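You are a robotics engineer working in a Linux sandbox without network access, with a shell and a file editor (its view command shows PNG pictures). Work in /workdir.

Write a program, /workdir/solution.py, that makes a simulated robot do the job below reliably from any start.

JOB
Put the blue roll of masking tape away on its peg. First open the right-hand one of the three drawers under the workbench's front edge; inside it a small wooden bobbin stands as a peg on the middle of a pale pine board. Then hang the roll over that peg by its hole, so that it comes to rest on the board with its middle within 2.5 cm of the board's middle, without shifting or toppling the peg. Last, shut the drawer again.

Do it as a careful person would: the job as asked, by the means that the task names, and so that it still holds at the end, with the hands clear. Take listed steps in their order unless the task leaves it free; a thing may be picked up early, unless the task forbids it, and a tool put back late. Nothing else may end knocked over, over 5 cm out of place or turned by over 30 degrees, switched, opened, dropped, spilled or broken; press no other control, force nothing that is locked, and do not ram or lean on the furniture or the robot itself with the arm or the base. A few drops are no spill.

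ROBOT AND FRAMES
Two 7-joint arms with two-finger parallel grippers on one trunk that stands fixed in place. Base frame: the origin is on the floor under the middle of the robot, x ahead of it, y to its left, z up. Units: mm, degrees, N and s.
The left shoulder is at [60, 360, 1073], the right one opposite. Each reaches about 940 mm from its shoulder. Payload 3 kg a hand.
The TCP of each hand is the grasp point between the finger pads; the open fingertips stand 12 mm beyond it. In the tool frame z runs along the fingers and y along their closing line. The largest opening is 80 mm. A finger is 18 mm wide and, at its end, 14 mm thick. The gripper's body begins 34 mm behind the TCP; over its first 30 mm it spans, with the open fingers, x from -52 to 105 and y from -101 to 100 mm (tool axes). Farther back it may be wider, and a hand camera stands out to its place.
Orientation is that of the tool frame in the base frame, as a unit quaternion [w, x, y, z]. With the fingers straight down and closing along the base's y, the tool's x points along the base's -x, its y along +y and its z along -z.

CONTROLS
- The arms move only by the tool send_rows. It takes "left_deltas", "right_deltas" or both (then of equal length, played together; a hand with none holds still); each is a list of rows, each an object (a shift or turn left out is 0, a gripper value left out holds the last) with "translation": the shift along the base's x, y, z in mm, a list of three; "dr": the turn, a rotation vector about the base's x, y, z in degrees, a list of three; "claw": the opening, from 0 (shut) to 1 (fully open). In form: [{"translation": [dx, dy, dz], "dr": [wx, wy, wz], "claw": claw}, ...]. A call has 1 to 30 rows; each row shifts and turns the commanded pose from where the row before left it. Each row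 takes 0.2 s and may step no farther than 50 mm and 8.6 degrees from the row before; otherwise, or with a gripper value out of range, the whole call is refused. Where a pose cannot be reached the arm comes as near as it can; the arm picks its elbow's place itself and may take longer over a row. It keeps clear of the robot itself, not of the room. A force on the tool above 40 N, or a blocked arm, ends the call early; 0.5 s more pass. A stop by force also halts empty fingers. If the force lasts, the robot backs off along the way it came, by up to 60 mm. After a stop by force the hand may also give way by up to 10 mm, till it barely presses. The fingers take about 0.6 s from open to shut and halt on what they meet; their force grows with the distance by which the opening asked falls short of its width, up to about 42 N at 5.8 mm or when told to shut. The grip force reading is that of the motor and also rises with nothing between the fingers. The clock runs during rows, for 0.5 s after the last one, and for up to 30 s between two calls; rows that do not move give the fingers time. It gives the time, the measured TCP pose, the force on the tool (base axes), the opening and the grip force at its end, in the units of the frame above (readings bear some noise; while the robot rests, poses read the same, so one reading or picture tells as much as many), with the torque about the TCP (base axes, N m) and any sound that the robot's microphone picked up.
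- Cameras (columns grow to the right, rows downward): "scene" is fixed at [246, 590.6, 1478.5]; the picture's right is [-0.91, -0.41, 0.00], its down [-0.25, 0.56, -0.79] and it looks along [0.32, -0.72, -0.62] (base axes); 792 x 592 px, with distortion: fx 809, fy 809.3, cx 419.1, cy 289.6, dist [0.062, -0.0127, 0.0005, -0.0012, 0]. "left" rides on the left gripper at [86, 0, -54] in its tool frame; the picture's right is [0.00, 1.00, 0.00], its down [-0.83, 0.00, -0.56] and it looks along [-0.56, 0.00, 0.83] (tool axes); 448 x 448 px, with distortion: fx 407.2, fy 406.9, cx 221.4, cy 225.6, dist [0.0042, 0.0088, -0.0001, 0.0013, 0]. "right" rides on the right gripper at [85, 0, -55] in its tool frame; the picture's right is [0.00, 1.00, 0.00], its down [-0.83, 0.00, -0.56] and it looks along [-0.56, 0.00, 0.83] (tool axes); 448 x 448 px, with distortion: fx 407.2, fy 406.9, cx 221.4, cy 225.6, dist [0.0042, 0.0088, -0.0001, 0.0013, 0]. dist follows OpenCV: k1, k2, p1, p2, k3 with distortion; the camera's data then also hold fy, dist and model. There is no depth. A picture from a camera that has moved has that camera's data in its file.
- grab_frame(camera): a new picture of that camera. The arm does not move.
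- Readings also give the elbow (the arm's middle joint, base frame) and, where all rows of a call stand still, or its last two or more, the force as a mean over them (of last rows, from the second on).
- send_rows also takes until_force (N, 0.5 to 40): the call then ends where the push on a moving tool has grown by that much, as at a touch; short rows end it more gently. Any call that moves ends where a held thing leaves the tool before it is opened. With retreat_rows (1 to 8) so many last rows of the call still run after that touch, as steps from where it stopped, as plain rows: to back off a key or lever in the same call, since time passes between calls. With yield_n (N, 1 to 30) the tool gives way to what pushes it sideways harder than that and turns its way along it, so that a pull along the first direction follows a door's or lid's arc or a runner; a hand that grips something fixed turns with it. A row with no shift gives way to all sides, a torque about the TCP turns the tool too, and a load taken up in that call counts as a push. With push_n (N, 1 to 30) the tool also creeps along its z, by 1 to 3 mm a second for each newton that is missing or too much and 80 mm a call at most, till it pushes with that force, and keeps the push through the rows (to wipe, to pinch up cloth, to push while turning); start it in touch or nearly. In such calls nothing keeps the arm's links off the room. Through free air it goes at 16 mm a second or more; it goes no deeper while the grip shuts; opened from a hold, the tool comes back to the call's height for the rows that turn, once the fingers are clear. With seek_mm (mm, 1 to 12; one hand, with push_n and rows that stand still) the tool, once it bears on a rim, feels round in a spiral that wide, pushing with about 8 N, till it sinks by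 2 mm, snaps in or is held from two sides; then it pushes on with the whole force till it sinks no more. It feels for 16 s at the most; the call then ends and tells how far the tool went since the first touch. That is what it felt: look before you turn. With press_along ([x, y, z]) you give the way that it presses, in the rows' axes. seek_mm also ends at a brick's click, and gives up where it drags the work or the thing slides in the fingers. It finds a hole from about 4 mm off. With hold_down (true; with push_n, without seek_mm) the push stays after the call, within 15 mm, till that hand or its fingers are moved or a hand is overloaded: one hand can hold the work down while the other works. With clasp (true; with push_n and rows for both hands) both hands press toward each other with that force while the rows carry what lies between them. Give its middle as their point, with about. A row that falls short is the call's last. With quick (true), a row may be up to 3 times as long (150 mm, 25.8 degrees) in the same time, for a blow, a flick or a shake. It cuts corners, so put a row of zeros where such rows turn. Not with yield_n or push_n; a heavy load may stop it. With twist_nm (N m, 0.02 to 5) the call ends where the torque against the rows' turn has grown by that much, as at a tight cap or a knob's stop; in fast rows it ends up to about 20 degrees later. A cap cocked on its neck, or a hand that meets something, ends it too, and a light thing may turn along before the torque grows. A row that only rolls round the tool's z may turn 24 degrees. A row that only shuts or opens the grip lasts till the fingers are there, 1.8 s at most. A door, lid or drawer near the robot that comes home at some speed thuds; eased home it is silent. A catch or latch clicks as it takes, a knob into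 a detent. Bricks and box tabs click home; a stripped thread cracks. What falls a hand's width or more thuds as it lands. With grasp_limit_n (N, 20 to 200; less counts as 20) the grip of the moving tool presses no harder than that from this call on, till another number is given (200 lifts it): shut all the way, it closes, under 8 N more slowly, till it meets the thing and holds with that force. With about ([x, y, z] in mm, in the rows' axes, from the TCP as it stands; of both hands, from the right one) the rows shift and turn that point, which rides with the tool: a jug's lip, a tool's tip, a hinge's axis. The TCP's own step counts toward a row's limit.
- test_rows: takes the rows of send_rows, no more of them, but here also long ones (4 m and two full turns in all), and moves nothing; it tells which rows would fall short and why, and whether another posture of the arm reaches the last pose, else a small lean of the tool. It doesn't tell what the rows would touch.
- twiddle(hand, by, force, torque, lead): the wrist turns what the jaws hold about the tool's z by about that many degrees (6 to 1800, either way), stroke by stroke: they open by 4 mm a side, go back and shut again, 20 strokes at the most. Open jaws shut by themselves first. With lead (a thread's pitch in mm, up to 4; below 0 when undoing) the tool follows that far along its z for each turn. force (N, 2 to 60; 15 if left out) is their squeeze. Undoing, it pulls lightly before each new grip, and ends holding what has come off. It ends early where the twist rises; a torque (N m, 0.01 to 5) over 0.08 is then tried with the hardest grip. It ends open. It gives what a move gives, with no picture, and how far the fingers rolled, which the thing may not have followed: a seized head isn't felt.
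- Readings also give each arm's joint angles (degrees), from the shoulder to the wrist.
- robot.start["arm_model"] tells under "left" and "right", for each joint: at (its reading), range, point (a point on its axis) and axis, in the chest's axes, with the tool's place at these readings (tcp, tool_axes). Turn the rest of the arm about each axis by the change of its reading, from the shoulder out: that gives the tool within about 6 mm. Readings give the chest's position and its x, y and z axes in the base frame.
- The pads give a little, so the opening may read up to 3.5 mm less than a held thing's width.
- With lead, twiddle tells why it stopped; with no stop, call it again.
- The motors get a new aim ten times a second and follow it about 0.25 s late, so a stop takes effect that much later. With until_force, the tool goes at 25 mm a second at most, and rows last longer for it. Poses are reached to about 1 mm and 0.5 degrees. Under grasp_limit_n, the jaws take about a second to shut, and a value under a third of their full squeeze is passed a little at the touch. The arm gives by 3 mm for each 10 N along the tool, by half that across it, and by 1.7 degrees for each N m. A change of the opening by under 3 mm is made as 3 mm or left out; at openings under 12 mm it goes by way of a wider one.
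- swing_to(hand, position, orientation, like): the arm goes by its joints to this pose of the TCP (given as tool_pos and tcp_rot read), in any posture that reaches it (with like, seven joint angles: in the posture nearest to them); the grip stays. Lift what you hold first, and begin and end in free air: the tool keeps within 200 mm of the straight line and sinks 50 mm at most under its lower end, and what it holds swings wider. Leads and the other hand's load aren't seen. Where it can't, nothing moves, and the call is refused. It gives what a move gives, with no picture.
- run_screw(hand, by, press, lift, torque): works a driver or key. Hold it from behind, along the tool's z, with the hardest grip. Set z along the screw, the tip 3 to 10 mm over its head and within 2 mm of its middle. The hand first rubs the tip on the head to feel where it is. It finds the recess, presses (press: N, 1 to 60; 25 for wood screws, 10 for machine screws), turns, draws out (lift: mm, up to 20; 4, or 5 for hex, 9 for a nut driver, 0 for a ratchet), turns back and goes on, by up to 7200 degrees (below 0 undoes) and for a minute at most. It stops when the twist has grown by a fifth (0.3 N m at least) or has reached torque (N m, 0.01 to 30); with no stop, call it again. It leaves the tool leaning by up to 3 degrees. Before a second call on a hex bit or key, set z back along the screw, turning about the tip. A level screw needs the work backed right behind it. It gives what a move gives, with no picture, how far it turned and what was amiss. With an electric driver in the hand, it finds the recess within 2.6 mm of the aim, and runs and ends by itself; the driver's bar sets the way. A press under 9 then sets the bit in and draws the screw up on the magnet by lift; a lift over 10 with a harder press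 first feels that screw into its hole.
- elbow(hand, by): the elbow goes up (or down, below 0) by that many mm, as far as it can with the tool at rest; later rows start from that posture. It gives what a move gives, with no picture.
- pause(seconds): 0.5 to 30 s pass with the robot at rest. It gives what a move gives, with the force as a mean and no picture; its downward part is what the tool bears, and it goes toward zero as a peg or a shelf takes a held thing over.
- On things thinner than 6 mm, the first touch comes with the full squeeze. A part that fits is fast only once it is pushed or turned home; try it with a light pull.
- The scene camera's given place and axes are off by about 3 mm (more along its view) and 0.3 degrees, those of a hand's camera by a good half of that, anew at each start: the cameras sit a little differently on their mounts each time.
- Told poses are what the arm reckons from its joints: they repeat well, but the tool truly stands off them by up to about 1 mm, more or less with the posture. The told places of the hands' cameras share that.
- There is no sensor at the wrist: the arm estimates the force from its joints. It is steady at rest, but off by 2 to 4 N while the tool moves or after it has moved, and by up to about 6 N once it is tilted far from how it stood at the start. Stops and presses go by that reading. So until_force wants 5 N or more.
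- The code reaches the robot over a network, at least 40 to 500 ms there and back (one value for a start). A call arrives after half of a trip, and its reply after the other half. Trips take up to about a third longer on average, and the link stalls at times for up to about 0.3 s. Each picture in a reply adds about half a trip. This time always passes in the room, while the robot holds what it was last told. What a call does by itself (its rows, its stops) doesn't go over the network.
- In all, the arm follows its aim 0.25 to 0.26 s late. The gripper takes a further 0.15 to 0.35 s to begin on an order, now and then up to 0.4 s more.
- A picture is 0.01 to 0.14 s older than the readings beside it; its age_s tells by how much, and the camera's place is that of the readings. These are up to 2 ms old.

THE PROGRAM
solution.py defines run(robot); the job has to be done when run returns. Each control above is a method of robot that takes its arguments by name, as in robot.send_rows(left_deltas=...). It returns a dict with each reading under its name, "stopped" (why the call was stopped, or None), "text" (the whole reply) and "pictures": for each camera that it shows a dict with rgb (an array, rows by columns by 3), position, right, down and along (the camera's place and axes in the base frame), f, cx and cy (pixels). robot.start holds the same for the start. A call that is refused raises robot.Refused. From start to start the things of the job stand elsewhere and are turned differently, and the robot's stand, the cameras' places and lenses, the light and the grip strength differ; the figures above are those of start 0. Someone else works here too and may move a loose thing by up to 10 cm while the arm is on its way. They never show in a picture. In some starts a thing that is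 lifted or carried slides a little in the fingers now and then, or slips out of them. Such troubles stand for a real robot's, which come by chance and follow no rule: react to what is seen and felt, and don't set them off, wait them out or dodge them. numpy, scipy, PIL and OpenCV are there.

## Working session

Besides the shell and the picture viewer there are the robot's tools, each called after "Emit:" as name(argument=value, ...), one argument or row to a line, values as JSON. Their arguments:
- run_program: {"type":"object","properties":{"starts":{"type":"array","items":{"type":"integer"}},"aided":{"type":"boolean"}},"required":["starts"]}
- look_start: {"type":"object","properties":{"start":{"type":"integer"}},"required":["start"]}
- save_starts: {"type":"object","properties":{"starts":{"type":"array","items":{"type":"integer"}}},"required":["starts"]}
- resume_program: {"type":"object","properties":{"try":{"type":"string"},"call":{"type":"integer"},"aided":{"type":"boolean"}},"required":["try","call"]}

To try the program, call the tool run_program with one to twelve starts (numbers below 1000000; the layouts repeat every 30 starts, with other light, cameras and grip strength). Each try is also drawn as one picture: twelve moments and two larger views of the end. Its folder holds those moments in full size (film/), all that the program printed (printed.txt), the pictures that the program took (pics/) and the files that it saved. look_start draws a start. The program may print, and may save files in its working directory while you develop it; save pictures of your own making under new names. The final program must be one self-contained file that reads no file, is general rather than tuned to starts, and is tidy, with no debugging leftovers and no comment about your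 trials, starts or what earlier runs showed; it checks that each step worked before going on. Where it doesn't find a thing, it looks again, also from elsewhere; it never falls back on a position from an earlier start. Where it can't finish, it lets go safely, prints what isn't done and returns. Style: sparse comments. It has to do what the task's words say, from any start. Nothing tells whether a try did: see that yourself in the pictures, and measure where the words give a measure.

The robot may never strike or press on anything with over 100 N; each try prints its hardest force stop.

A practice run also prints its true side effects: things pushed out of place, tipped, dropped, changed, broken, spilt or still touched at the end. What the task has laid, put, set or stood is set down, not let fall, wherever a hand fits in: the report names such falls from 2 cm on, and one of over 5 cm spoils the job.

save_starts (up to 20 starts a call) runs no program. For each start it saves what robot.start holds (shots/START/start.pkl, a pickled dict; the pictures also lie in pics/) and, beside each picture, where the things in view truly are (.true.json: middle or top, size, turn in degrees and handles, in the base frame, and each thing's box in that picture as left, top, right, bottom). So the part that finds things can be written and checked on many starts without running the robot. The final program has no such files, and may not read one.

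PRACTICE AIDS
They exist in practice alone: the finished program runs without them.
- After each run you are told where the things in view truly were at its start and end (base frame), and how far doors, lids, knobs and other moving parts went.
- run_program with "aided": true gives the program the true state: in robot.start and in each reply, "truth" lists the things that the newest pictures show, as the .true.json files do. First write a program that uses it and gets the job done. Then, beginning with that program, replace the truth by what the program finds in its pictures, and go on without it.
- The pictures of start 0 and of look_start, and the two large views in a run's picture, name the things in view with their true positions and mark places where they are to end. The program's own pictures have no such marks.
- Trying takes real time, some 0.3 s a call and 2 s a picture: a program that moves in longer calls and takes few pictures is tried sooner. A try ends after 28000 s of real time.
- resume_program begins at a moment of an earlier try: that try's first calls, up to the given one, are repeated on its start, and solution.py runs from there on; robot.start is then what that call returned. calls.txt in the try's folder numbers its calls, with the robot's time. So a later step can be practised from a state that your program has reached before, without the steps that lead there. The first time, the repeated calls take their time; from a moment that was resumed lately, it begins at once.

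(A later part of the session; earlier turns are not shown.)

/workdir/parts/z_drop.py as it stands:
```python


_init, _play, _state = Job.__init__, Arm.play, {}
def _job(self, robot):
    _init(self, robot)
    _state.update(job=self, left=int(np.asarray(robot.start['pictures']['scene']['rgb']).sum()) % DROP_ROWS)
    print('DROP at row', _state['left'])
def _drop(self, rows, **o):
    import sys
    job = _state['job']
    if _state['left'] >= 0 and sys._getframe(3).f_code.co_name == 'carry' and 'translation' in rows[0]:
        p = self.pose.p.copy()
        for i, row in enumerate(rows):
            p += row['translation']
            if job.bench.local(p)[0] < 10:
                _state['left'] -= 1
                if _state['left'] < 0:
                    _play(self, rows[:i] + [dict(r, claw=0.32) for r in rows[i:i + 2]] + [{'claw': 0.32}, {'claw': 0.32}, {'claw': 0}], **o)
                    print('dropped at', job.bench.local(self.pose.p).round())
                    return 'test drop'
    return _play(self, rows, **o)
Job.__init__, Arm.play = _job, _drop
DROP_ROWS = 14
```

```bash
cd /workdir && cat mk.sh && ./mk.sh && wc solution.py && awk 'length>120' solution.py && cat parts/d_job.py
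```

```text
#!/bin/sh
cd /workdir; cat parts/a_head.py parts/b_see.py parts/c_arm.py parts/d_job.py > sol.py
if [ "$1" = dev ]; then cat sol.py parts/z_dev.py > solution.py; elif [ "$1" = drop ]; then cat sol.py parts/z_drop.py parts/z_dev.py > solution.py; else cp sol.py solution.py; fi
 1164  6403 52816 solution.py


# The job

def comfort(slack, gap):
    return min(slack, 25) + 15 * np.log(np.clip(gap, 1, 20))


def half_height(roll):
    return ROLL_R * np.sin(np.radians(roll.tilt)) + ROLL_H / 2 * abs(roll.R[2, 2])


class Job:
    def __init__(self, robot):
        self.robot = robot
        readings = dict(robot.start)
        self.arms = [Arm(robot, name, readings) for name in ("left", "right")]
        self.bench = self.board = self.peg = self.stray = None
        self.opening = self.friction = 0.0
        self.no_room, self.side_views = [], []

    def drawer(self, opening=None):
        return self.bench @ Pose(-X * (self.opening if opening is None else opening))

    def high(self, pose):
        return pose.at_height(self.bench.p[2] + HIGH_Z)

    # Planning and getting about

    def clearance(self, balls, opening=None):
        points, radii = balls[:, :3], balls[:, 3]
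        on_bench, in_drawer = self.bench.local(points), self.drawer(opening).local(points)
        boxes = [(points, *STAND),
                 (np.abs(points), [0, 280, 0], [140, 440, 1150]),
                 (on_bench, *TOP),
                 (on_bench, [300, END_Y, TOP_Z], [900, 1400, TOP_Z + 42]),
                 (in_drawer, [FACE_X, -FACE_Y, FACE_LOW_Z], [INNER_X, FACE_Y, FACE_TOP_Z]),
                 (in_drawer, [FACE_X, INNER_Y, FACE_LOW_Z], [BACK_X, FACE_Y, WALL_Z]),
                 (in_drawer, [FACE_X, -FACE_Y, FACE_LOW_Z], [BACK_X, -INNER_Y, WALL_Z]),
                 (in_drawer, [FACE_X, -INNER_Y, FACE_LOW_Z], [BACK_X, INNER_Y, BOARD_Z]),
                 (in_drawer, [FACE_X, -18, FACE_LOW_Z], [BACK_X, INNER_Y, BLOCKS_Z])]
        if self.peg:
            boxes.append((self.peg.local(points), [-PEG_R, -PEG_R, 0], [PEG_R, PEG_R, PEG_H]))
        return min(gap_to_box(local, radii, low, high) for local, low, high in boxes)

    def raised(self, tool, by):
        """The tool lifted, and drawn back only as far as the top's edge demands."""
        poses = [tool.shifted(by * Z - abs(by) * slope * self.bench.R @ X) for slope in (0, 0.25, 0.5)]
        return max(poses, key=lambda pose: min(self.clearance(hand_balls(pose)), 8))

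    def choose(self, ways, arms=None, opening=None, from_here=False, least_gap=7):
        """Of ways given as (cost, key, tool poses), the one an arm follows best: arm, first posture, key."""
        least_slack = 1 if from_here else 4
        ranked = []
        for cost, key, poses in ways:
            gap = self.clearance(hand_balls(*poses), opening)
            if gap > least_gap:
                ranked.append((comfort(np.inf, gap) - cost, cost, key, poses))
        best, good_enough = None, 0.0
        for (hope, cost, key, poses), arm in product(sorted(ranked, key=lambda way: -way[0]), arms or self.arms):
            good_enough += 0.25 if best else 0
            if best and best[0] + good_enough > hope + 0.5:
                break
            for q in [arm.joints] if from_here else arm.postures(poses[0]):
                passed = arm.follow(q, poses)
                if passed is None:
                    continue
                balls = np.vstack([arm.balls(posture) for posture in passed])
                to_other = gap_to_box(balls[:, :3] * [1, -arm.side, 1], balls[:, 3], *PARKED_HAND)
                slack, gap = arm.slack(passed), min(self.clearance(balls, opening), to_other)
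                score = comfort(slack, gap) - cost - (abs(q[2]) + np.abs(q - arm.joints).max()) / 60
                if slack > least_slack and gap > least_gap and (not best or score > best[0]):
                    best = score, arm, q, key
        if not best:
            raise Trouble("no arm reaches there")
        return best[1:]

    def park(self, arm):
        goal = fingers_down(400, arm.side * 500, 1130)
        if not arm.pose.near(goal, 20, 10):
            arm.swing(arm.postures(goal)[0])

    def begin(self, arm, q):
        self.park(self.arms[arm is self.arms[0]])
        if np.abs(q - arm.joints).max() > 2:
            try:
                arm.swing(q)
            except Trouble:
                self.park(arm)
                arm.swing(q)

    def withdraw(self, arm, lift=0.0):
        """Comes out from under the top and goes up."""
        z = self.bench.local(arm.pose.p)[2]
        if z < HIGH_Z - 10:
            up = self.raised(arm.pose, lift)
            out = up.shifted(-self.bench.R @ X * (max(0, self.bench.local(up.p)[0] + 75) if z < TOP_Z else 0))
            if lift:
                arm.move(up, step=8)
            arm.move(out, self.high(out), step=30)

    def look_from(self, poses, arms=None):
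        arm, q, pose = self.choose([(i, pose, [self.high(pose), pose]) for i, pose in enumerate(poses)], arms)
        self.begin(arm, q)
        arm.move(pose)
        view = arm.look()
        self.withdraw(arm)
        return view

    def look_around(self, places):
        for poses in places:
            try:
                yield self.look_from(poses)
            except Trouble:
                continue

    # Finding things

    def locate_bench(self):
        views = []
        for x, y, inward in ((400, 210, 15), (350, 280, -20), (350, 230, 45), (520, 330, 0)):
            for arm in self.arms:
                arm.try_move(arm.pose.at_height(1180), fingers_down(x, arm.side * y, 1180, -arm.side * inward))
            views = views[-2:] + [arm.look() for arm in self.arms]
            self.bench = find_bench(views)
            if self.bench:
                front = self.look_from([self.bench @ level(0, 0, 0, yaw) @ fingers_down(-160, 0, 190, lean=lean)
                                        for lean in (26, 14) for yaw in (0, -25, 25)])
                self.bench = fit_bench(views + [front], self.bench)[1]
                if self.bench:
                    return
        raise Trouble("the right-hand drawer was not found")

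    def check_opening(self):
        """Looks down on the drawer's front; where it is not as reckoned, a second look has to agree."""
        def over_front():
            for x, y in ((35, 150), (20, 100), (45, 200), (0, 150)):
                x = min(x - self.opening, -120)
                yield [self.bench @ fingers_down(x, -side * y, HIGH_Z, 90 * side) for side in (1, -1)]

        reckoned, last = self.opening, np.inf
        for view in self.look_around(over_front()):
            seen = find_opening(view, self.bench)
            if seen is not None:
                self.opening = reckoned if abs(seen - reckoned) < 14 else max(seen, 0.0)
                if self.opening == reckoned or abs(seen - last) < 8:
                    return
                last = seen
        raise Trouble("the drawer's front was not seen")

    def over(self, thing, yaws=(0, -15, 15)):
        x, y, _ = self.bench.local(thing.p)
        return [self.bench @ level(min(x, -20), y, 0, yaw) @ fingers_down(-75 - 3 * lean, 0, 190, lean=lean)
                for lean in (0, 12, -12) for yaw in yaws]

    def see_peg(self, view):
        board = find_board(view, self.drawer())
        peg = board and find_peg(view, board)
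        if peg:
            self.board, self.peg = board, peg
        return bool(peg)

    def over_drawer(self):
        for x, y, z in ((155, 0, HIGH_Z), (190, -90, 240), (190, 90, 240), (90, 0, HIGH_Z)):
            yield [self.drawer() @ fingers_down(x, y, z, yaw) for yaw in (0, -15, 15)]

    def locate_peg(self):
        if not any(map(self.see_peg, self.look_around(self.over_drawer()))):
            raise Trouble("no upright peg was found in the drawer")

    def survey(self, roll):
        """Makes sure of a roll that does not lie flat on the top by looking at it from two sides."""
        self.side_views = []
        if self.bench.local(roll.p)[2] > TOP_UNDER_Z:
            return Pose(roll.p, self.bench.R).at_height(self.bench.p[2] + TOP_Z + ROLL_H / 2)
        places = (self.over(roll, side * np.array([25, 12, 0])) for side in (-1, 1))
        self.side_views = list(self.look_around(places))
        return find_roll(self.side_views, self.bench, 0.6) if self.side_views else None

    def locate_roll(self, glimpsed):
        over_top = ([self.bench @ fingers_down(-80, y, HIGH_Z + 60, yaw, 10) for yaw in (0, -20, 20)]
                    for y in (0, -220, 220, 440))
        places = (poses for pair in zip(over_top, self.over_drawer()) for poses in pair)
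        sightings = (find_roll([view], self.bench, 0.65) for view in self.look_around(places))
        for roll in map(self.survey, filter(None, chain([glimpsed], sightings))):
            if roll:
                return roll
        raise Trouble("the roll was not found")

    # The drawer: by its handle while that is far enough from the robot, else by its front wall

    def at_handle(self, opening, place, skew, flip, pitch):
        """The tool with its fingertips against the bar (place -1), its pads on it (0) or behind it (1)."""
        along = turn(Z, skew) @ X
        reach = place * (BAR_R + PAD_HALF * np.abs(along).sum()) - PAD_Z * along[0]
        bar = self.bench @ Pose(-X * opening, turn(Y, np.clip(pitch + 0.4 * opening, pitch, 34)))
        return bar @ Pose(reach * X, np.c_[np.cross(flip * Z, along), flip * Z, along])

    def off_handle(self, at, opening):
        clear = at(max(opening, 60), -2)
        return [at(opening, -2), clear, self.high(clear)]

    def on_wall(self, opening, y, yaw):
        return self.drawer(opening) @ fingers_down((FACE_X + INNER_X) / 2, y, FACE_TOP_Z - 17, yaw)

    def track(self, arm, grip, opening, **options):
        stopped = arm.try_move(grip(opening), **options)
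        self.opening = opening + (grip(opening).p - arm.pose.p) @ self.bench.R @ X
        return stopped

    def drag(self, arm, grip, goal):
        for opening in np.linspace(self.opening, goal, int(abs(goal - self.opening) / 65) + 2)[1:]:
            if self.track(arm, grip, opening, step=10):
                raise Trouble("the drawer did not slide freely")
            self.friction = max(self.friction, abs(arm.force @ self.bench.R @ X))

    def creep(self, arm, grip, goal, extra=8.0):
        """Slides the drawer slowly toward goal, until that takes extra newtons more than the runners do."""
        applied = np.sign(goal - self.opening) * arm.force @ self.bench.R @ X
        step = max(0.8, abs(goal - self.opening) / 28)
        self.track(arm, grip, goal, step=step, until_force=float(np.clip(self.friction + extra - applied, 5, 40)))

    def go_to_handle(self, place, goal):
        """Brings a hand above the handle that can take it to goal with its fingers at this place."""
        ways = []
        for (skew, flip), pitch in product(((0, 1), (0, -1), (-20, 1), (20, -1), (-32, 1), (32, -1)), (6, 0)):
            at = partial(self.at_handle, skew=skew, flip=flip, pitch=pitch)
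            sliding = [at(opening, place) for opening in np.linspace(self.opening, goal, 4)]
            poses = self.off_handle(at, self.opening)[::-1] + sliding + self.off_handle(at, goal)
            ways.append((abs(skew) / 5, at, poses))
        arm, q, at = self.choose(ways, opening=min(goal, self.opening))
        self.begin(arm, q)
        return arm, at

    def close_on_handle(self, arm, at, places, widths, expected):
        for place in places:
            arm.jaws(widths[0])
            arm.move(at(self.opening, place), step=5, until_force=15)
            arm.close(*widths[1:])
            if abs(arm.width - expected) < 3:
                return
        raise Trouble("the fingers missed the handle")

    def pull_handle(self, arm, at, goal):
        self.close_on_handle(arm, at, (0.1, 0.6, -0.4), (52, 32, 24, 18, 13, 0), 2 * BAR_R)
        # The felt height of the bar corrects the bench frame along the cameras' line of sight.
        self.bench = self.bench @ Pose(self.bench.local(arm.pose.p)[2] * (Z - 0.7 * X))
        self.close_on_handle(arm, at, (1.2, 1.5), (20, 0), 0)
        self.drag(arm, partial(at, place=1), goal)

    def push_handle(self, arm, at):
        against = partial(at, place=-1)
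        arm.move(against(self.opening + 6), step=5, until_force=30)
        self.drag(arm, against, 12)
        # Backing off frees the fingertips of the side load that they have picked up on the bar.
        self.track(arm, against, self.opening + 9)
        for extra in (8, 10):
            self.creep(arm, against, -15, extra)
        if self.opening > 6:
            raise Trouble("the drawer did not come home")
        self.opening = 0.0

    def slide_by_handle(self, goal):
        arm, at = self.go_to_handle(1.2 if goal else -1, goal)
        arm.jaws(52 if goal else 0)
        try:
            near, clear, up = self.off_handle(at, self.opening)
            arm.move(up.shifted(-Z * 120))
            arm.move(clear, near, step=5, until_force=15)
            if goal:
                self.pull_handle(arm, at, goal)
            else:
                self.push_handle(arm, at)
        finally:
            if goal:
                arm.ease()
                arm.jaws(max(arm.width, 20))
            near, clear, up = self.off_handle(at, self.opening)
            arm.try_move(near, clear, step=10)
            arm.move(up)

    def slide_by_wall(self, goal):
        ways = []
        for y, yaw in product((0, -100, 100), (90, -90)):
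            grip = partial(self.on_wall, y=y, yaw=yaw)
            first, last = grip(self.opening), grip(goal)
            ways.append((abs(y) / 50, grip, [self.high(first), first, last, self.high(last)]))
        arm, q, grip = self.choose(ways, opening=min(goal, self.opening))
        self.begin(arm, q)
        arm.jaws(60)
        try:
            arm.move(grip(self.opening).shifted(Z * 40))
            arm.move(grip(self.opening), step=5, until_force=10)
            arm.close(34, 28, 24, 20, 0)
            if not 10 < arm.width < 27:
                raise Trouble("the fingers missed the drawer's front")
            if self.drag(arm, grip, min(goal, WIDE_OPEN - 10)):
                raise Trouble("the drawer sticks")
            if goal > WIDE_OPEN - 10:
                self.creep(arm, grip, goal)
        finally:
            arm.ease()
            arm.jaws(60)
            arm.move(self.high(arm.pose))

    def slide_to(self, goal):
        reason = "the drawer did not stay where it was put"
        for _ in range(3):
            try:
                if goal:
                    if self.opening < HALF_OPEN - 20:
                        self.slide_by_handle(HALF_OPEN)
                    self.slide_by_wall(goal)
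                else:
                    if self.opening > HALF_OPEN + 10:
                        self.slide_by_wall(HALF_OPEN)
                    self.slide_by_handle(0)
            except Trouble as trouble:
                reason = trouble
                print(f"Looking at the drawer again: {trouble}.")
            self.check_opening()
            if abs(self.opening - goal) < (12 if goal else 1):
                return
        raise Trouble(reason)

    def open_drawer(self):
        self.locate_bench()
        corners = [[x, side * y, 0] for x, y in ((-BAR_R, POST_Y), (FACE_X, FACE_Y)) for side in (-1, 1)]
        goal = WIDE_OPEN
        while goal > HALF_OPEN and gap_to_box(self.drawer(goal)(corners), 0, *STAND) < 12:
            goal -= 2
        self.slide_to(goal)

    def shut_drawer(self):
        self.board = self.peg = None
        self.slide_to(0)

    # The roll: held by its wall on the side that faces the drawer's middle

    @property
    def grip_side(self):
        return 1 if self.bench.local(self.peg.p)[1] < 0 else -1

    def on_peg(self):
        """Ends for the roll as (cost, pose); each leaves room for the inner finger beside the peg."""
        x, y, z = self.bench.local(self.peg.p)
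        ends = []
        for yaw, short in ((0, 0), (10, 2), (-10, 0), (-21, -3), (21, 3), (21, 8), (21, 13), (30, 13), (21, 16)):
            aside = self.grip_side * min(11.5, 21 - short)
            end = level(x - short, y + aside, z + ROLL_H / 2, self.grip_side * yaw)
            ends.append((abs(yaw) / 6 + max(short - 3, 0), self.bench @ end))
        return ends

    def on_top(self):
        ends = []
        for y, yaw, slant in product((0, -120, 120), range(-135, 181, 45), (0, -25, 25)):
            end = Pose([80, y, TOP_Z], turn(Z, yaw) @ turn(Y, slant))
            ends.append((abs(y) / 50 + abs(yaw) / 30 + abs(slant) / 3, self.bench @ end.shifted(Z * half_height(end))))
        return ends

    def routes(self, tool, hold, ends):
        """For each end its cost and the tool's poses on a low way there, square over the top's edge and off the peg."""
        def passage(place):
            return upper if place[2] > TOP_Z else lower

        upper, lower = TOP_Z + 20, BOARD_Z + PEG_H + 26
        start, grip = tool @ hold, hold.inverse()
        a = self.bench.local(start.p)
        lifted = self.raised(tool, passage(a) + half_height(start) - a[2])
        for cost, end in ends:
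            b = self.bench.local(end.p)
            places = [[b[0], b[1], passage(b)]]
            if passage(a) != passage(b):
                x = min(a[0], b[0], -ROLL_R - 20)
                y = self.bench.local(self.peg.p)[1] + self.grip_side * 120
                descent = [[30, y, upper], [x, y, upper], [x, y, lower]]
                places = (descent if passage(a) == upper else descent[::-1]) + places
            rolls = [Pose(self.bench(place) + Z * half_height(end), end.R) for place in places] + [end]
            poses = [roll @ grip for roll in rolls]
            midway = self.bench.inverse() @ lifted.toward(poses[0], 0.5) @ hold
            if gap_to_box(midway(DRUM), 0, *TOP) > 3:
                yield cost, [lifted] + poses

    def plan_pick(self, roll, ends, styles, least_gap):
        grips = []
        for side, spin, lean in styles:
            depth = max(7 - abs(lean) / 8, 3)
            hold = fingers_down(0, side * (ROLL_R + HOLE_R) / 2, ROLL_H / 2 - depth, lean=lean).inverse()
            grip = roll @ level(0, 0, 0, spin) @ hold.inverse()
            near = grip @ Pose(-Z * 100)
            if all(norm(grip([-27 * Y, 27 * Y]) - spot).min() > 34 for spot in self.no_room + [self.peg(25 * Z)]):
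                cost = abs(lean - 12) / 4
                rank = cost - comfort(0, self.clearance(hand_balls(near, grip)))
                grips.append((rank, cost, spin, hold, [self.high(near), near, grip]))
        ways = []
        for _, cost, spin, hold, approach in sorted(grips, key=lambda grip: grip[0])[:80]:
            for end_cost, carried in self.routes(approach[-1], hold, ends):
                twist = norm(approach[-1].way_to(carried[-1])[1])
                if twist < 125:
                    ways.append((cost + end_cost + twist / 15, (spin, hold), approach + carried))
        return self.choose(ways, least_gap=least_gap)

    def close_in(self, arm, roll, grip, gaps):
        """Nears grip, given in the roll's frame, by stages; at each it looks again until the roll lies still."""
        planned = roll
        for _ in range(6):
            arm.move(roll @ grip @ Pose(-Z * gaps[0]), step=25)
            before = roll
            roll = find_roll(self.side_views + [arm.look()], self.bench, 0.6 if self.side_views else 0.75)
            if not roll or not roll.near(planned, 35, 12):
                self.stray = roll
                raise Trouble("the roll is no longer where it was")
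            if roll.near(before, 3, 6):
                gaps = gaps[1:]
            if not gaps:
                return roll
        raise Trouble("the roll does not lie still")

    def pick(self, arm, roll, spin, hold):
        grip = level(0, 0, 0, spin) @ hold.inverse()
        arm.jaws(42)
        goal = self.close_in(arm, roll, grip, (100, 40)) @ grip
        arm.try_move(goal, step=5, until_force=8)
        if not arm.pose.near(goal, 5, 5):
            self.no_room.append(goal(-27 * np.sign(hold.p[1]) * Y))
            raise Trouble("the fingers did not get down to the roll")
        arm.jaws(28, 0)

    def plan_draw(self, roll):
        ways = []
        for spin, radius, lean, length in product(range(-80, 81, 10), (25, 42, 49), (33, 42), (90, 50)):
            touch = level(0, 0, 0, spin) @ fingers_down(-radius, 0, ROLL_H / 2 + 15, lean=lean)
            pull = -length * roll.R @ turn(Z, spin) @ X
            near, end = roll @ touch @ Pose(-Z * 100), (roll @ touch).shifted(pull - 8 * Z)
            x, _, z = self.bench.local(roll.p + pull)
            if x > ROLL_R and z > TOP_Z:
                ways.append((radius / 3 - length / 10, (touch, pull), [self.high(near), near, roll @ touch, end]))
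        return self.choose(ways, least_gap=5)

    def draw_nearer(self, roll, arm, q, stroke):
        """Slides the roll along the top with the shut fingertips in its hole or on its near rim."""
        touch, pull = stroke
        self.begin(arm, q)
        arm.jaws(0)
        try:
            goal = self.close_in(arm, roll, touch, (100,)) @ touch
            arm.move(goal.shifted(10 * Z), step=8)
            pressing = arm.try_move(goal.shifted(-8 * Z), step=1, until_force=5)
            start = arm.pose.shifted(-1.5 * Z if pressing else 0)
            arm.move(start, start.shifted(pull), step=6)
        finally:
            arm.move(arm.pose @ Pose(-Z * 60), step=15)
            self.withdraw(arm)

    def check_hold(self, arm, hold):
        """The roll's pose in the tool frame, as the hand's camera sees it."""
        roll = arm.width > 10 and find_held_roll(arm.look(), arm.pose @ hold)
        if not roll or roll.local(arm.pose.p)[2] > ROLL_H / 2 + 16:
            raise Trouble("the roll is not in the fingers")
        return arm.pose.inverse() @ roll

    def plan_carry(self, arm, hold, ends):
        ways = [(cost, poses, poses) for cost, poses in self.routes(arm.pose, hold, ends)]
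        return self.choose(ways, [arm], from_here=True, least_gap=3)[2]

    def touch_down(self, arm, end):
        arm.try_move(end.shifted(Z * 9), step=4, until_force=7)
        for force in (5, 8):
            stopped = arm.try_move(end.shifted(-Z * 10), step=1, until_force=force)
            if arm.width < 10:
                raise Trouble("the roll is not in the fingers")
            if not stopped or arm.pose.p[2] < end.p[2] + 6:
                return True
        return False

    def carry(self, arm, hold, ends):
        """Sets the roll down at one of ends, planning anew when it has slid in the fingers."""
        way, first = [], None
        for _ in range(16):
            seen = self.check_hold(arm, hold)
            first = first or seen
            if seen.p[2] > first.p[2] + 10 and self.bench.local(arm.pose.p)[2] > TOP_Z:
                raise Trouble("the roll has slid to the fingertips")
            if not way or not seen.near(hold, 4, 4):
                hold = seen
                way = self.plan_carry(arm, hold, ends)
                while len(way) > 1 and arm.pose.near(way[0], 2, 2):
                    way.pop(0)
            if len(way) > 1:
                x, _, z = self.bench.local(way[0](hold.p))
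                legs = 2 if x < 0 and z > TOP_Z else 1  # No halt high over the drawer.
                care = {"until_force": 15} if (arm.pose @ hold).tilt > 20 else {}
                arm.move(*way[:legs], step=26, **care)
                del way[:legs]
            elif self.touch_down(arm, way.pop()):
                return
            else:
                break
        raise Trouble("the roll could not be set down")

    def plan_move(self, roll):
        """A move that takes the roll to the peg or, where there is none, to a handier place on the top."""
        with suppress(Trouble):
            styles = product([self.grip_side], range(-90, 91, 15), (0, 12, 22, 28, 33))
            arm, q, grip = self.plan_pick(roll, self.on_peg(), styles, least_gap=7)
            self.see_peg(self.look_from(self.over(self.peg), [arm]))
            return partial(self.move_roll, roll, arm, q, *grip, self.on_peg())
        with suppress(Trouble):
            styles = product((1, -1), range(-175, 180, 10), range(-60, 61, 5))
            arm, q, grip = self.plan_pick(roll, self.on_top(), styles, least_gap=3)
            return partial(self.move_roll, roll, arm, q, *grip, self.on_top())
        return partial(self.draw_nearer, roll, *self.plan_draw(roll))

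    def move_roll(self, roll, arm, q, spin, hold, ends):
        self.begin(arm, q)
        try:
            self.pick(arm, roll, spin, hold)
            try:
                self.carry(arm, hold, ends)
            except Trouble:
                self.put_back(arm, hold)
                raise
        finally:
            if 5 < arm.width < 30:
                arm.jaws(max(arm.width, 18) + 9)
            self.withdraw(arm, lift=np.clip(BOARD_Z + 70 - self.bench.local(arm.pose.p)[2], 5, 75))

    def put_back(self, arm, hold):
        """Lays a roll that is still held on the top or, failing that, on what is right below it."""
        try:
            self.carry(arm, hold, self.on_top())
        except Trouble:
            if arm.width > 10:
                arm.try_move(arm.pose.at_height(self.bench.p[2] + FLOOR_Z), step=4, until_force=6)

    def hangs(self, roll):
        x, y, z = self.board.local(roll.p)
        over_peg = norm(self.peg.local(roll.p)[:2]) < HOLE_R
        return over_peg and np.hypot(x, y) < 24 and abs(z - ROLL_H / 2) < 13 and roll.tilt < 6

    def hang_roll(self):
        self.locate_peg()
        roll = find_roll([View(self.robot.grab_frame(camera="scene")["pictures"]["scene"])], self.bench)
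        reason = "the roll did not come to rest round the peg"
        for _ in range(12):
            roll, self.stray = self.locate_roll(self.stray or roll), None
            move = self.plan_move(roll)
            try:
                move()
            except Trouble as trouble:
                reason = trouble
                print(f"Looking for the roll again: {trouble}.")
            view = self.look_from(self.over(self.peg))
            roll = find_roll([view], self.bench)
            if roll and self.hangs(roll):
                peg = find_peg(view, self.board)
                if not peg or not peg.near(self.peg, 8, 180):
                    print("The peg does not seem to stand where it did.")
                return
            self.see_peg(view)
        raise Trouble(reason)


def run(robot):
    job = Job(robot)
    steps = [("open the drawer", job.open_drawer),
             ("hang the roll on the peg", job.hang_roll),
             ("shut the drawer", job.shut_drawer)]
    for done, (_, step) in enumerate(steps):
        try:
            step()
        except Trouble as trouble:
            print(f"Stopped: {trouble}. Not done: {', '.join(name for name, _ in steps[done:])}.")
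            return
    print("The roll hangs on its peg and the drawer is shut.")
```

Emit:
run_program(
  starts=[200,201,202,203,204,205,206,207,208,209,210,211],
)

```text
start 200: the program ran to its end; ended at 238 s after 142 calls; force stops 0; side effects: none; picture: runs/031_start200/film.png
truly, at the start (base frame, mm): right bench drawer middle [788.0, 48.0, 717.0], slid to 0.0 (shut 0.0, open 359.0); masking tape middle [642.0, 284.0, 877.0], turned 21.0 degrees
truly, at the end (base frame, mm): right bench drawer middle [788.0, 48.0, 717.0], slid to -0.0 (shut 0.0, open 359.0); masking tape middle [870.0, -49.0, 718.0], turned 6.0 degrees; pine shelf blank middle [870.0, -59.0, 693.0], turned 2.0 degrees; beech bobbin middle [870.0, -59.0, 723.0], turned -88.0 degrees
truly, parts that move: right bench drawer slides from 0 (shut) to 359 (open) mm: 0 at the start, 0 to 358.8 on the way, -0 at the end; second screw thread slides from 0 (shut) to 12 (open) mm: 0 at the start, 0 to 0 on the way, 0 at the end; second brass screw turns from 0 (shut) to 2160 (open) degrees: 0 at the start, 0 to 0 on the way, 0 at the end; screw thread slides from 0 (shut) to 12 (open) mm: 0 at the start, 0 to 0 on the way, 0 at the end; brass screw turns from 0 (shut) to 2160 (open) degrees: 0 at the start, 0 to 0 on the way, 0 at the end; walnut peg slides from 0 (shut) to 22 (open) mm: 0 at the start, 0 to 0 on the way, 0 at the end; middle bench drawer slides from 0 (shut) to 359 (open) mm: 0 at the start, 0 to 0 on the way, 0 at the end
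Looking for the roll again: the roll is no longer where it was.
The roll hangs on its peg and the drawer is shut.

start 201: the program ran to its end; ended at 248 s after 124 calls; force stops 0; side effects: none; picture: runs/031_start201/film.png
truly, at the start (base frame, mm): right bench drawer middle [916.0, -42.0, 720.0], slid to 0.0 (shut 0.0, open 359.0); masking tape middle [784.0, 13.0, 880.0], turned 37.0 degrees
truly, at the end (base frame, mm): right bench drawer middle [916.0, -42.0, 720.0], slid to -0.0 (shut 0.0, open 359.0); masking tape middle [1025.0, -157.0, 721.0], turned 42.0 degrees; pine shelf blank middle [1040.0, -164.0, 696.0], turned -5.0 degrees; beech bobbin middle [1040.0, -164.0, 726.0], turned -95.0 degrees
truly, parts that move: right bench drawer slides from 0 (shut) to 359 (open) mm: 0 at the start, 0 to 358.8 on the way, -0 at the end; second screw thread slides from 0 (shut) to 12 (open) mm: 0 at the start, 0 to 0 on the way, 0 at the end; screw thread slides from 0 (shut) to 12 (open) mm: 0 at the start, 0 to 0 on the way, 0 at the end; brass screw turns from 0 (shut) to 2160 (open) degrees: 0 at the start, 0 to 0 on the way, 0 at the end; second brass screw turns from 0 (shut) to 2160 (open) degrees: 0 at the start, 0 to 0 on the way, 0 at the end; walnut peg slides from 0 (shut) to 22 (open) mm: 0 at the start, 0 to 0 on the way, 0 at the end
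The roll hangs on its peg and the drawer is shut.

start 202: the program ran to its end; ended at 256 s after 142 calls; force stops 0; side effects: none; picture: runs/031_start202/film.png
truly, at the start (base frame, mm): right bench drawer middle [791.0, 6.0, 707.0], slid to 0.0 (shut 0.0, open 359.0); masking tape middle [724.0, 47.0, 867.0], turned -144.0 degrees
truly, at the end (base frame, mm): right bench drawer middle [791.0, 6.0, 707.0], slid to -0.0 (shut 0.0, open 359.0); masking tape middle [784.0, -94.0, 708.0], turned -148.0 degrees; pine shelf blank middle [785.0, -104.0, 683.0], turned 0.0 degrees; beech bobbin middle [785.0, -104.0, 713.0], turned -90.0 degrees
truly, parts that move: right bench drawer slides from 0 (shut) to 359 (open) mm: 0 at the start, 0 to 358.6 on the way, -0 at the end; second screw thread slides from 0 (shut) to 12 (open) mm: 0 at the start, 0 to 0 on the way, 0 at the end; second brass screw turns from 0 (shut) to 2160 (open) degrees: 0 at the start, 0 to 0 on the way, 0 at the end; screw thread slides from 0 (shut) to 12 (open) mm: 0 at the start, 0 to 0 on the way, 0 at the end; brass screw turns from 0 (shut) to 2160 (open) degrees: 0 at the start, 0 to 0 on the way, 0 at the end
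Looking for the roll again: the roll is no longer where it was.
The roll hangs on its peg and the drawer is shut.

start 203: the program ran to its end; ended at 214 s after 124 calls; force stops 0; side effects: none; picture: runs/031_start203/film.png
truly, at the start (base frame, mm): right bench drawer middle [933.0, 43.0, 719.0], slid to 0.0 (shut 0.0, open 359.0); masking tape middle [852.0, 84.0, 879.0], turned -178.0 degrees
truly, at the end (base frame, mm): right bench drawer middle [933.0, 43.0, 719.0], slid to -0.0 (shut 0.0, open 359.0); masking tape middle [1059.0, -54.0, 720.0], turned -167.0 degrees; pine shelf blank middle [1059.0, -65.0, 695.0], turned 1.0 degrees; beech bobbin middle [1059.0, -65.0, 726.0], turned -89.0 degrees
truly, parts that move: right bench drawer slides from 0 (shut) to 359 (open) mm: 0 at the start, 0 to 356.3 on the way, -0 at the end; walnut peg slides from 0 (shut) to 22 (open) mm: 0 at the start, 0 to 0 on the way, 0 at the end; second brass screw turns from 0 (shut) to 2160 (open) degrees: 0 at the start, 0 to 0 on the way, 0 at the end; second screw thread slides from 0 (shut) to 12 (open) mm: 0 at the start, 0 to 0 on the way, 0 at the end; brass screw turns from 0 (shut) to 2160 (open) degrees: 0 at the start, 0 to 0 on the way, 0 at the end; screw thread slides from 0 (shut) to 12 (open) mm: 0 at the start, 0 to 0 on the way, 0 at the end
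The roll hangs on its peg and the drawer is shut.

start 204: the program ran to its end; ended at 226 s after 123 calls; force stops 0; side effects: none; picture: runs/031_start204/film.png
truly, at the start (base frame, mm): right bench drawer middle [768.0, -36.0, 719.0], slid to 0.0 (shut 0.0, open 359.0); masking tape middle [719.0, 96.0, 879.0], turned -134.0 degrees; walnut peg middle [902.0, 270.0, 918.0], slid to 0.0 (shut 0.0, open 22.0); pencilled beech rail middle [932.0, -329.0, 879.0], turned -6.0 degrees; oak frame rail middle [906.0, 325.0, 887.0], turned -94.0 degrees; brass screw middle [938.0, 144.0, 922.0], turned to 0.0 degrees (shut 0.0, open 2160.0); second brass screw middle [933.0, 80.0, 922.0], turned to 0.0 degrees (shut 0.0, open 2160.0); brass hinge leaf middle [939.0, 112.0, 911.0], turned -94.0 degrees; hinge board middle [935.0, 112.0, 887.0], turned -94.0 degrees
truly, at the end (base frame, mm): right bench drawer middle [768.0, -36.0, 719.0], slid to -0.0 (shut 0.0, open 359.0); masking tape middle [841.0, -141.0, 720.0], turned -139.0 degrees; pine shelf blank middle [842.0, -152.0, 695.0], turned -4.0 degrees; beech bobbin middle [842.0, -152.0, 726.0], turned -94.0 degrees
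truly, parts that move: right bench drawer slides from 0 (shut) to 359 (open) mm: 0 at the start, 0 to 358.4 on the way, -0 at the end; walnut peg slides from 0 (shut) to 22 (open) mm: 0 at the start, 0 to 0 on the way, 0 at the end; brass screw turns from 0 (shut) to 2160 (open) degrees: 0 at the start, 0 to 0 on the way, 0 at the end; second brass screw turns from 0 (shut) to 2160 (open) degrees: 0 at the start, 0 to 0 on the way, 0 at the end; second screw thread slides from 0 (shut) to 12 (open) mm: 0 at the start, 0 to 0 on the way, 0 at the end; screw thread slides from 0 (shut) to 12 (open) mm: 0 at the start, 0 to 0 on the way, 0 at the end
The roll hangs on its peg and the drawer is shut.

start 205: the program ran to its end; ended at 239 s after 137 calls; force stops 0; side effects: none; picture: runs/031_start205/film.png
truly, at the start (base frame, mm): right bench drawer middle [820.0, 13.0, 716.0], slid to 0.0 (shut 0.0, open 359.0); masking tape middle [684.0, 168.0, 876.0], turned -56.0 degrees
truly, at the end (base frame, mm): right bench drawer middle [820.0, 13.0, 716.0], slid to -0.0 (shut 0.0, open 359.0); masking tape middle [836.0, -88.0, 717.0], turned -60.0 degrees; pine shelf blank middle [835.0, -99.0, 692.0], turned -5.0 degrees; beech bobbin middle [835.0, -99.0, 722.0], turned -95.0 degrees
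truly, parts that move: right bench drawer slides from 0 (shut) to 359 (open) mm: 0 at the start, 0 to 358.8 on the way, -0 at the end; second screw thread slides from 0 (shut) to 12 (open) mm: 0 at the start, 0 to 0 on the way, 0 at the end; screw thread slides from 0 (shut) to 12 (open) mm: 0 at the start, 0 to 0 on the way, 0 at the end; brass screw turns from 0 (shut) to 2160 (open) degrees: 0 at the start, 0 to 0 on the way, 0 at the end; walnut peg slides from 0 (shut) to 22 (open) mm: 0 at the start, 0 to 0 on the way, 0 at the end; middle bench drawer slides from 0 (shut) to 359 (open) mm: 0 at the start, 0 to 0 on the way, 0 at the end; second wire nail slides from 0 (shut) to 22 (open) mm: 0 at the start, 0 to 0 on the way, 0 at the end
Looking for the roll again: the roll is no longer where it was.
The roll hangs on its peg and the drawer is shut.

start 206: the program ran to its end; ended at 279 s after 156 calls; force stops 0; side effects: none; picture: runs/031_start206/film.png
truly, at the start (base frame, mm): right bench drawer middle [947.0, 139.0, 717.0], slid to 0.0 (shut 0.0, open 359.0); masking tape middle [891.0, 5.0, 878.0], turned -78.0 degrees
truly, at the end (base frame, mm): right bench drawer middle [947.0, 139.0, 717.0], slid to -0.0 (shut 0.0, open 359.0); masking tape middle [1077.0, 46.0, 719.0], turned -66.0 degrees; pine shelf blank middle [1080.0, 35.0, 694.0], turned 2.0 degrees; beech bobbin middle [1080.0, 35.0, 724.0], turned -88.0 degrees
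truly, parts that move: right bench drawer slides from 0 (shut) to 359 (open) mm: 0 at the start, 0 to 356.8 on the way, -0 at the end; second screw thread slides from 0 (shut) to 12 (open) mm: 0 at the start, 0 to 0 on the way, 0 at the end; screw thread slides from 0 (shut) to 12 (open) mm: 0 at the start, 0 to 0 on the way, 0 at the end; brass screw turns from 0 (shut) to 2160 (open) degrees: 0 at the start, 0 to 0 on the way, 0 at the end; walnut peg slides from 0 (shut) to 22 (open) mm: 0 at the start, 0 to 0 on the way, 0 at the end; second brass screw turns from 0 (shut) to 2160 (open) degrees: 0 at the start, 0 to 0 on the way, 0 at the end
Looking for the roll again: the left arm did not get through (fell short).
The roll hangs on its peg and the drawer is shut.

start 207: the program ran to its end; ended at 240 s after 157 calls; force stops 0; side effects: none; picture: runs/031_start207/film.png
truly, at the start (base frame, mm): right bench drawer middle [877.0, 57.0, 712.0], slid to 0.0 (shut 0.0, open 359.0); masking tape middle [824.0, 49.0, 872.0], turned -121.0 degrees; walnut peg middle [1000.0, 367.0, 911.0], slid to 0.0 (shut 0.0, open 22.0)
truly, at the end (base frame, mm): right bench drawer middle [877.0, 57.0, 712.0], slid to -0.0 (shut 0.0, open 359.0); masking tape middle [983.0, -46.0, 713.0], turned -175.0 degrees; pine shelf blank middle [990.0, -58.0, 688.0], turned -2.0 degrees; beech bobbin middle [990.0, -58.0, 719.0], turned -92.0 degrees
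truly, parts that move: right bench drawer slides from 0 (shut) to 359 (open) mm: 0 at the start, 0 to 358.8 on the way, -0 at the end; walnut peg slides from 0 (shut) to 22 (open) mm: 0 at the start, 0 to 0 on the way, 0 at the end; second screw thread slides from 0 (shut) to 12 (open) mm: 0 at the start, 0 to 0 on the way, 0 at the end; screw thread slides from 0 (shut) to 12 (open) mm: 0 at the start, 0 to 0 on the way, 0 at the end; brass screw turns from 0 (shut) to 2160 (open) degrees: 0 at the start, 0 to 0 on the way, 0 at the end; second brass screw turns from 0 (shut) to 2160 (open) degrees: 0 at the start, 0 to 0 on the way, 0 at the end
Looking for the roll again: the roll has slid to the fingertips.
The roll hangs on its peg and the drawer is shut.

start 208: the program ran to its end; ended at 237 s after 120 calls; force stops 1, the hardest at 40 N; side effects: none; picture: runs/031_start208/film.png
truly, at the start (base frame, mm): right bench drawer middle [862.0, 45.0, 715.0], slid to 0.0 (shut 0.0, open 359.0); masking tape middle [780.0, 67.0, 875.0], turned -169.0 degrees; walnut peg middle [974.0, 359.0, 914.0], slid to 0.0 (shut 0.0, open 22.0)
truly, at the end (base frame, mm): right bench drawer middle [862.0, 45.0, 715.0], slid to -0.0 (shut 0.0, open 359.0); masking tape middle [865.0, -54.0, 716.0], turned 163.0 degrees; pine shelf blank middle [863.0, -65.0, 691.0], turned 0.0 degrees; beech bobbin middle [863.0, -65.0, 722.0], turned -90.0 degrees
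truly, parts that move: right bench drawer slides from 0 (shut) to 359 (open) mm: 0 at the start, 0 to 358.8 on the way, -0 at the end; walnut peg slides from 0 (shut) to 22 (open) mm: 0 at the start, 0 to 0 on the way, 0 at the end; second screw thread slides from 0 (shut) to 12 (open) mm: 0 at the start, 0 to 0 on the way, 0 at the end; screw thread slides from 0 (shut) to 12 (open) mm: 0 at the start, 0 to 0 on the way, 0 at the end; brass screw turns from 0 (shut) to 2160 (open) degrees: 0 at the start, 0 to 0 on the way, 0 at the end
The roll hangs on its peg and the drawer is shut.

start 209: the program ran to its end; ended at 215 s after 120 calls; force stops 0; side effects: none; picture: runs/031_start209/film.png
truly, at the start (base frame, mm): right bench drawer middle [966.0, -76.0, 710.0], slid to 0.0 (shut 0.0, open 359.0); masking tape middle [776.0, -102.0, 870.0], turned 155.0 degrees
truly, at the end (base frame, mm): right bench drawer middle [966.0, -76.0, 710.0], slid to -0.0 (shut 0.0, open 359.0); masking tape middle [969.0, -206.0, 711.0], turned 146.0 degrees; pine shelf blank middle [964.0, -214.0, 686.0], turned -38.0 degrees; beech bobbin middle [964.0, -214.0, 716.0], turned -128.0 degrees
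truly, parts that move: right bench drawer slides from 0 (shut) to 359 (open) mm: 0 at the start, 0 to 357.9 on the way, -0 at the end; second screw thread slides from 0 (shut) to 12 (open) mm: 0 at the start, 0 to 0 on the way, 0 at the end; second brass screw turns from 0 (shut) to 2160 (open) degrees: 0 at the start, 0 to 0 on the way, 0 at the end; screw thread slides from 0 (shut) to 12 (open) mm: 0 at the start, 0 to 0 on the way, 0 at the end; brass screw turns from 0 (shut) to 2160 (open) degrees: 0 at the start, 0 to 0 on the way, 0 at the end
The roll hangs on its peg and the drawer is shut.

start 210: the program ran to its end; ended at 338 s after 174 calls; force stops 0; side effects: none; picture: runs/031_start210/film.png
truly, at the start (base frame, mm): right bench drawer middle [946.0, -19.0, 722.0], slid to 0.0 (shut 0.0, open 359.0); masking tape middle [916.0, 109.0, 882.0], turned -172.0 degrees
truly, at the end (base frame, mm): right bench drawer middle [946.0, -19.0, 722.0], slid to -0.0 (shut 0.0, open 359.0); masking tape middle [1013.0, -114.0, 723.0], turned -177.0 degrees; pine shelf blank middle [1012.0, -125.0, 698.0], turned 3.0 degrees; beech bobbin middle [1012.0, -125.0, 729.0], turned -87.0 degrees
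truly, parts that move: right bench drawer slides from 0 (shut) to 359 (open) mm: 0 at the start, 0 to 357 on the way, -0 at the end; second screw thread slides from 0 (shut) to 12 (open) mm: 0 at the start, 0 to 0 on the way, 0 at the end; second brass screw turns from 0 (shut) to 2160 (open) degrees: 0 at the start, 0 to 0 on the way, 0 at the end; screw thread slides from 0 (shut) to 12 (open) mm: 0 at the start, 0 to 0 on the way, 0 at the end; brass screw turns from 0 (shut) to 2160 (open) degrees: 0 at the start, 0 to 0 on the way, 0 at the end; walnut peg slides from 0 (shut) to 22 (open) mm: 0 at the start, 0 to 0 on the way, 0 at the end; second wire nail slides from 0 (shut) to 22 (open) mm: 0 at the start, 0 to 0 on the way, 0 at the end; middle bench drawer slides from 0 (shut) to 359 (open) mm: 0 at the start, 0 to 0 on the way, 0 at the end
Looking for the roll again: the left arm did not get through (fell short).
Looking for the roll again: the roll is not in the fingers.
The roll hangs on its peg and the drawer is shut.

start 211: the program ran to its end; ended at 227 s after 130 calls; force stops 0; side effects: none; picture: runs/031_start211/film.png
truly, at the start (base frame, mm): right bench drawer middle [880.0, 43.0, 713.0], slid to 0.0 (shut 0.0, open 359.0); masking tape middle [835.0, -71.0, 873.0], turned -99.0 degrees
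truly, at the end (base frame, mm): right bench drawer middle [880.0, 43.0, 713.0], slid to -0.0 (shut 0.0, open 359.0); masking tape middle [921.0, -52.0, 714.0], turned -103.0 degrees; pine shelf blank middle [919.0, -66.0, 689.0], turned 1.0 degrees
truly, parts that move: right bench drawer slides from 0 (shut) to 359 (open) mm: 0 at the start, 0 to 358.5 on the way, -0 at the end; second screw thread slides from 0 (shut) to 12 (open) mm: 0 at the start, 0 to 0 on the way, 0 at the end; screw thread slides from 0 (shut) to 12 (open) mm: 0 at the start, 0 to 0 on the way, 0 at the end; brass screw turns from 0 (shut) to 2160 (open) degrees: 0 at the start, 0 to 0 on the way, 0 at the end; walnut peg slides from 0 (shut) to 22 (open) mm: 0 at the start, 0 to 0 on the way, 0 at the end
The roll hangs on its peg and the drawer is shut.
```

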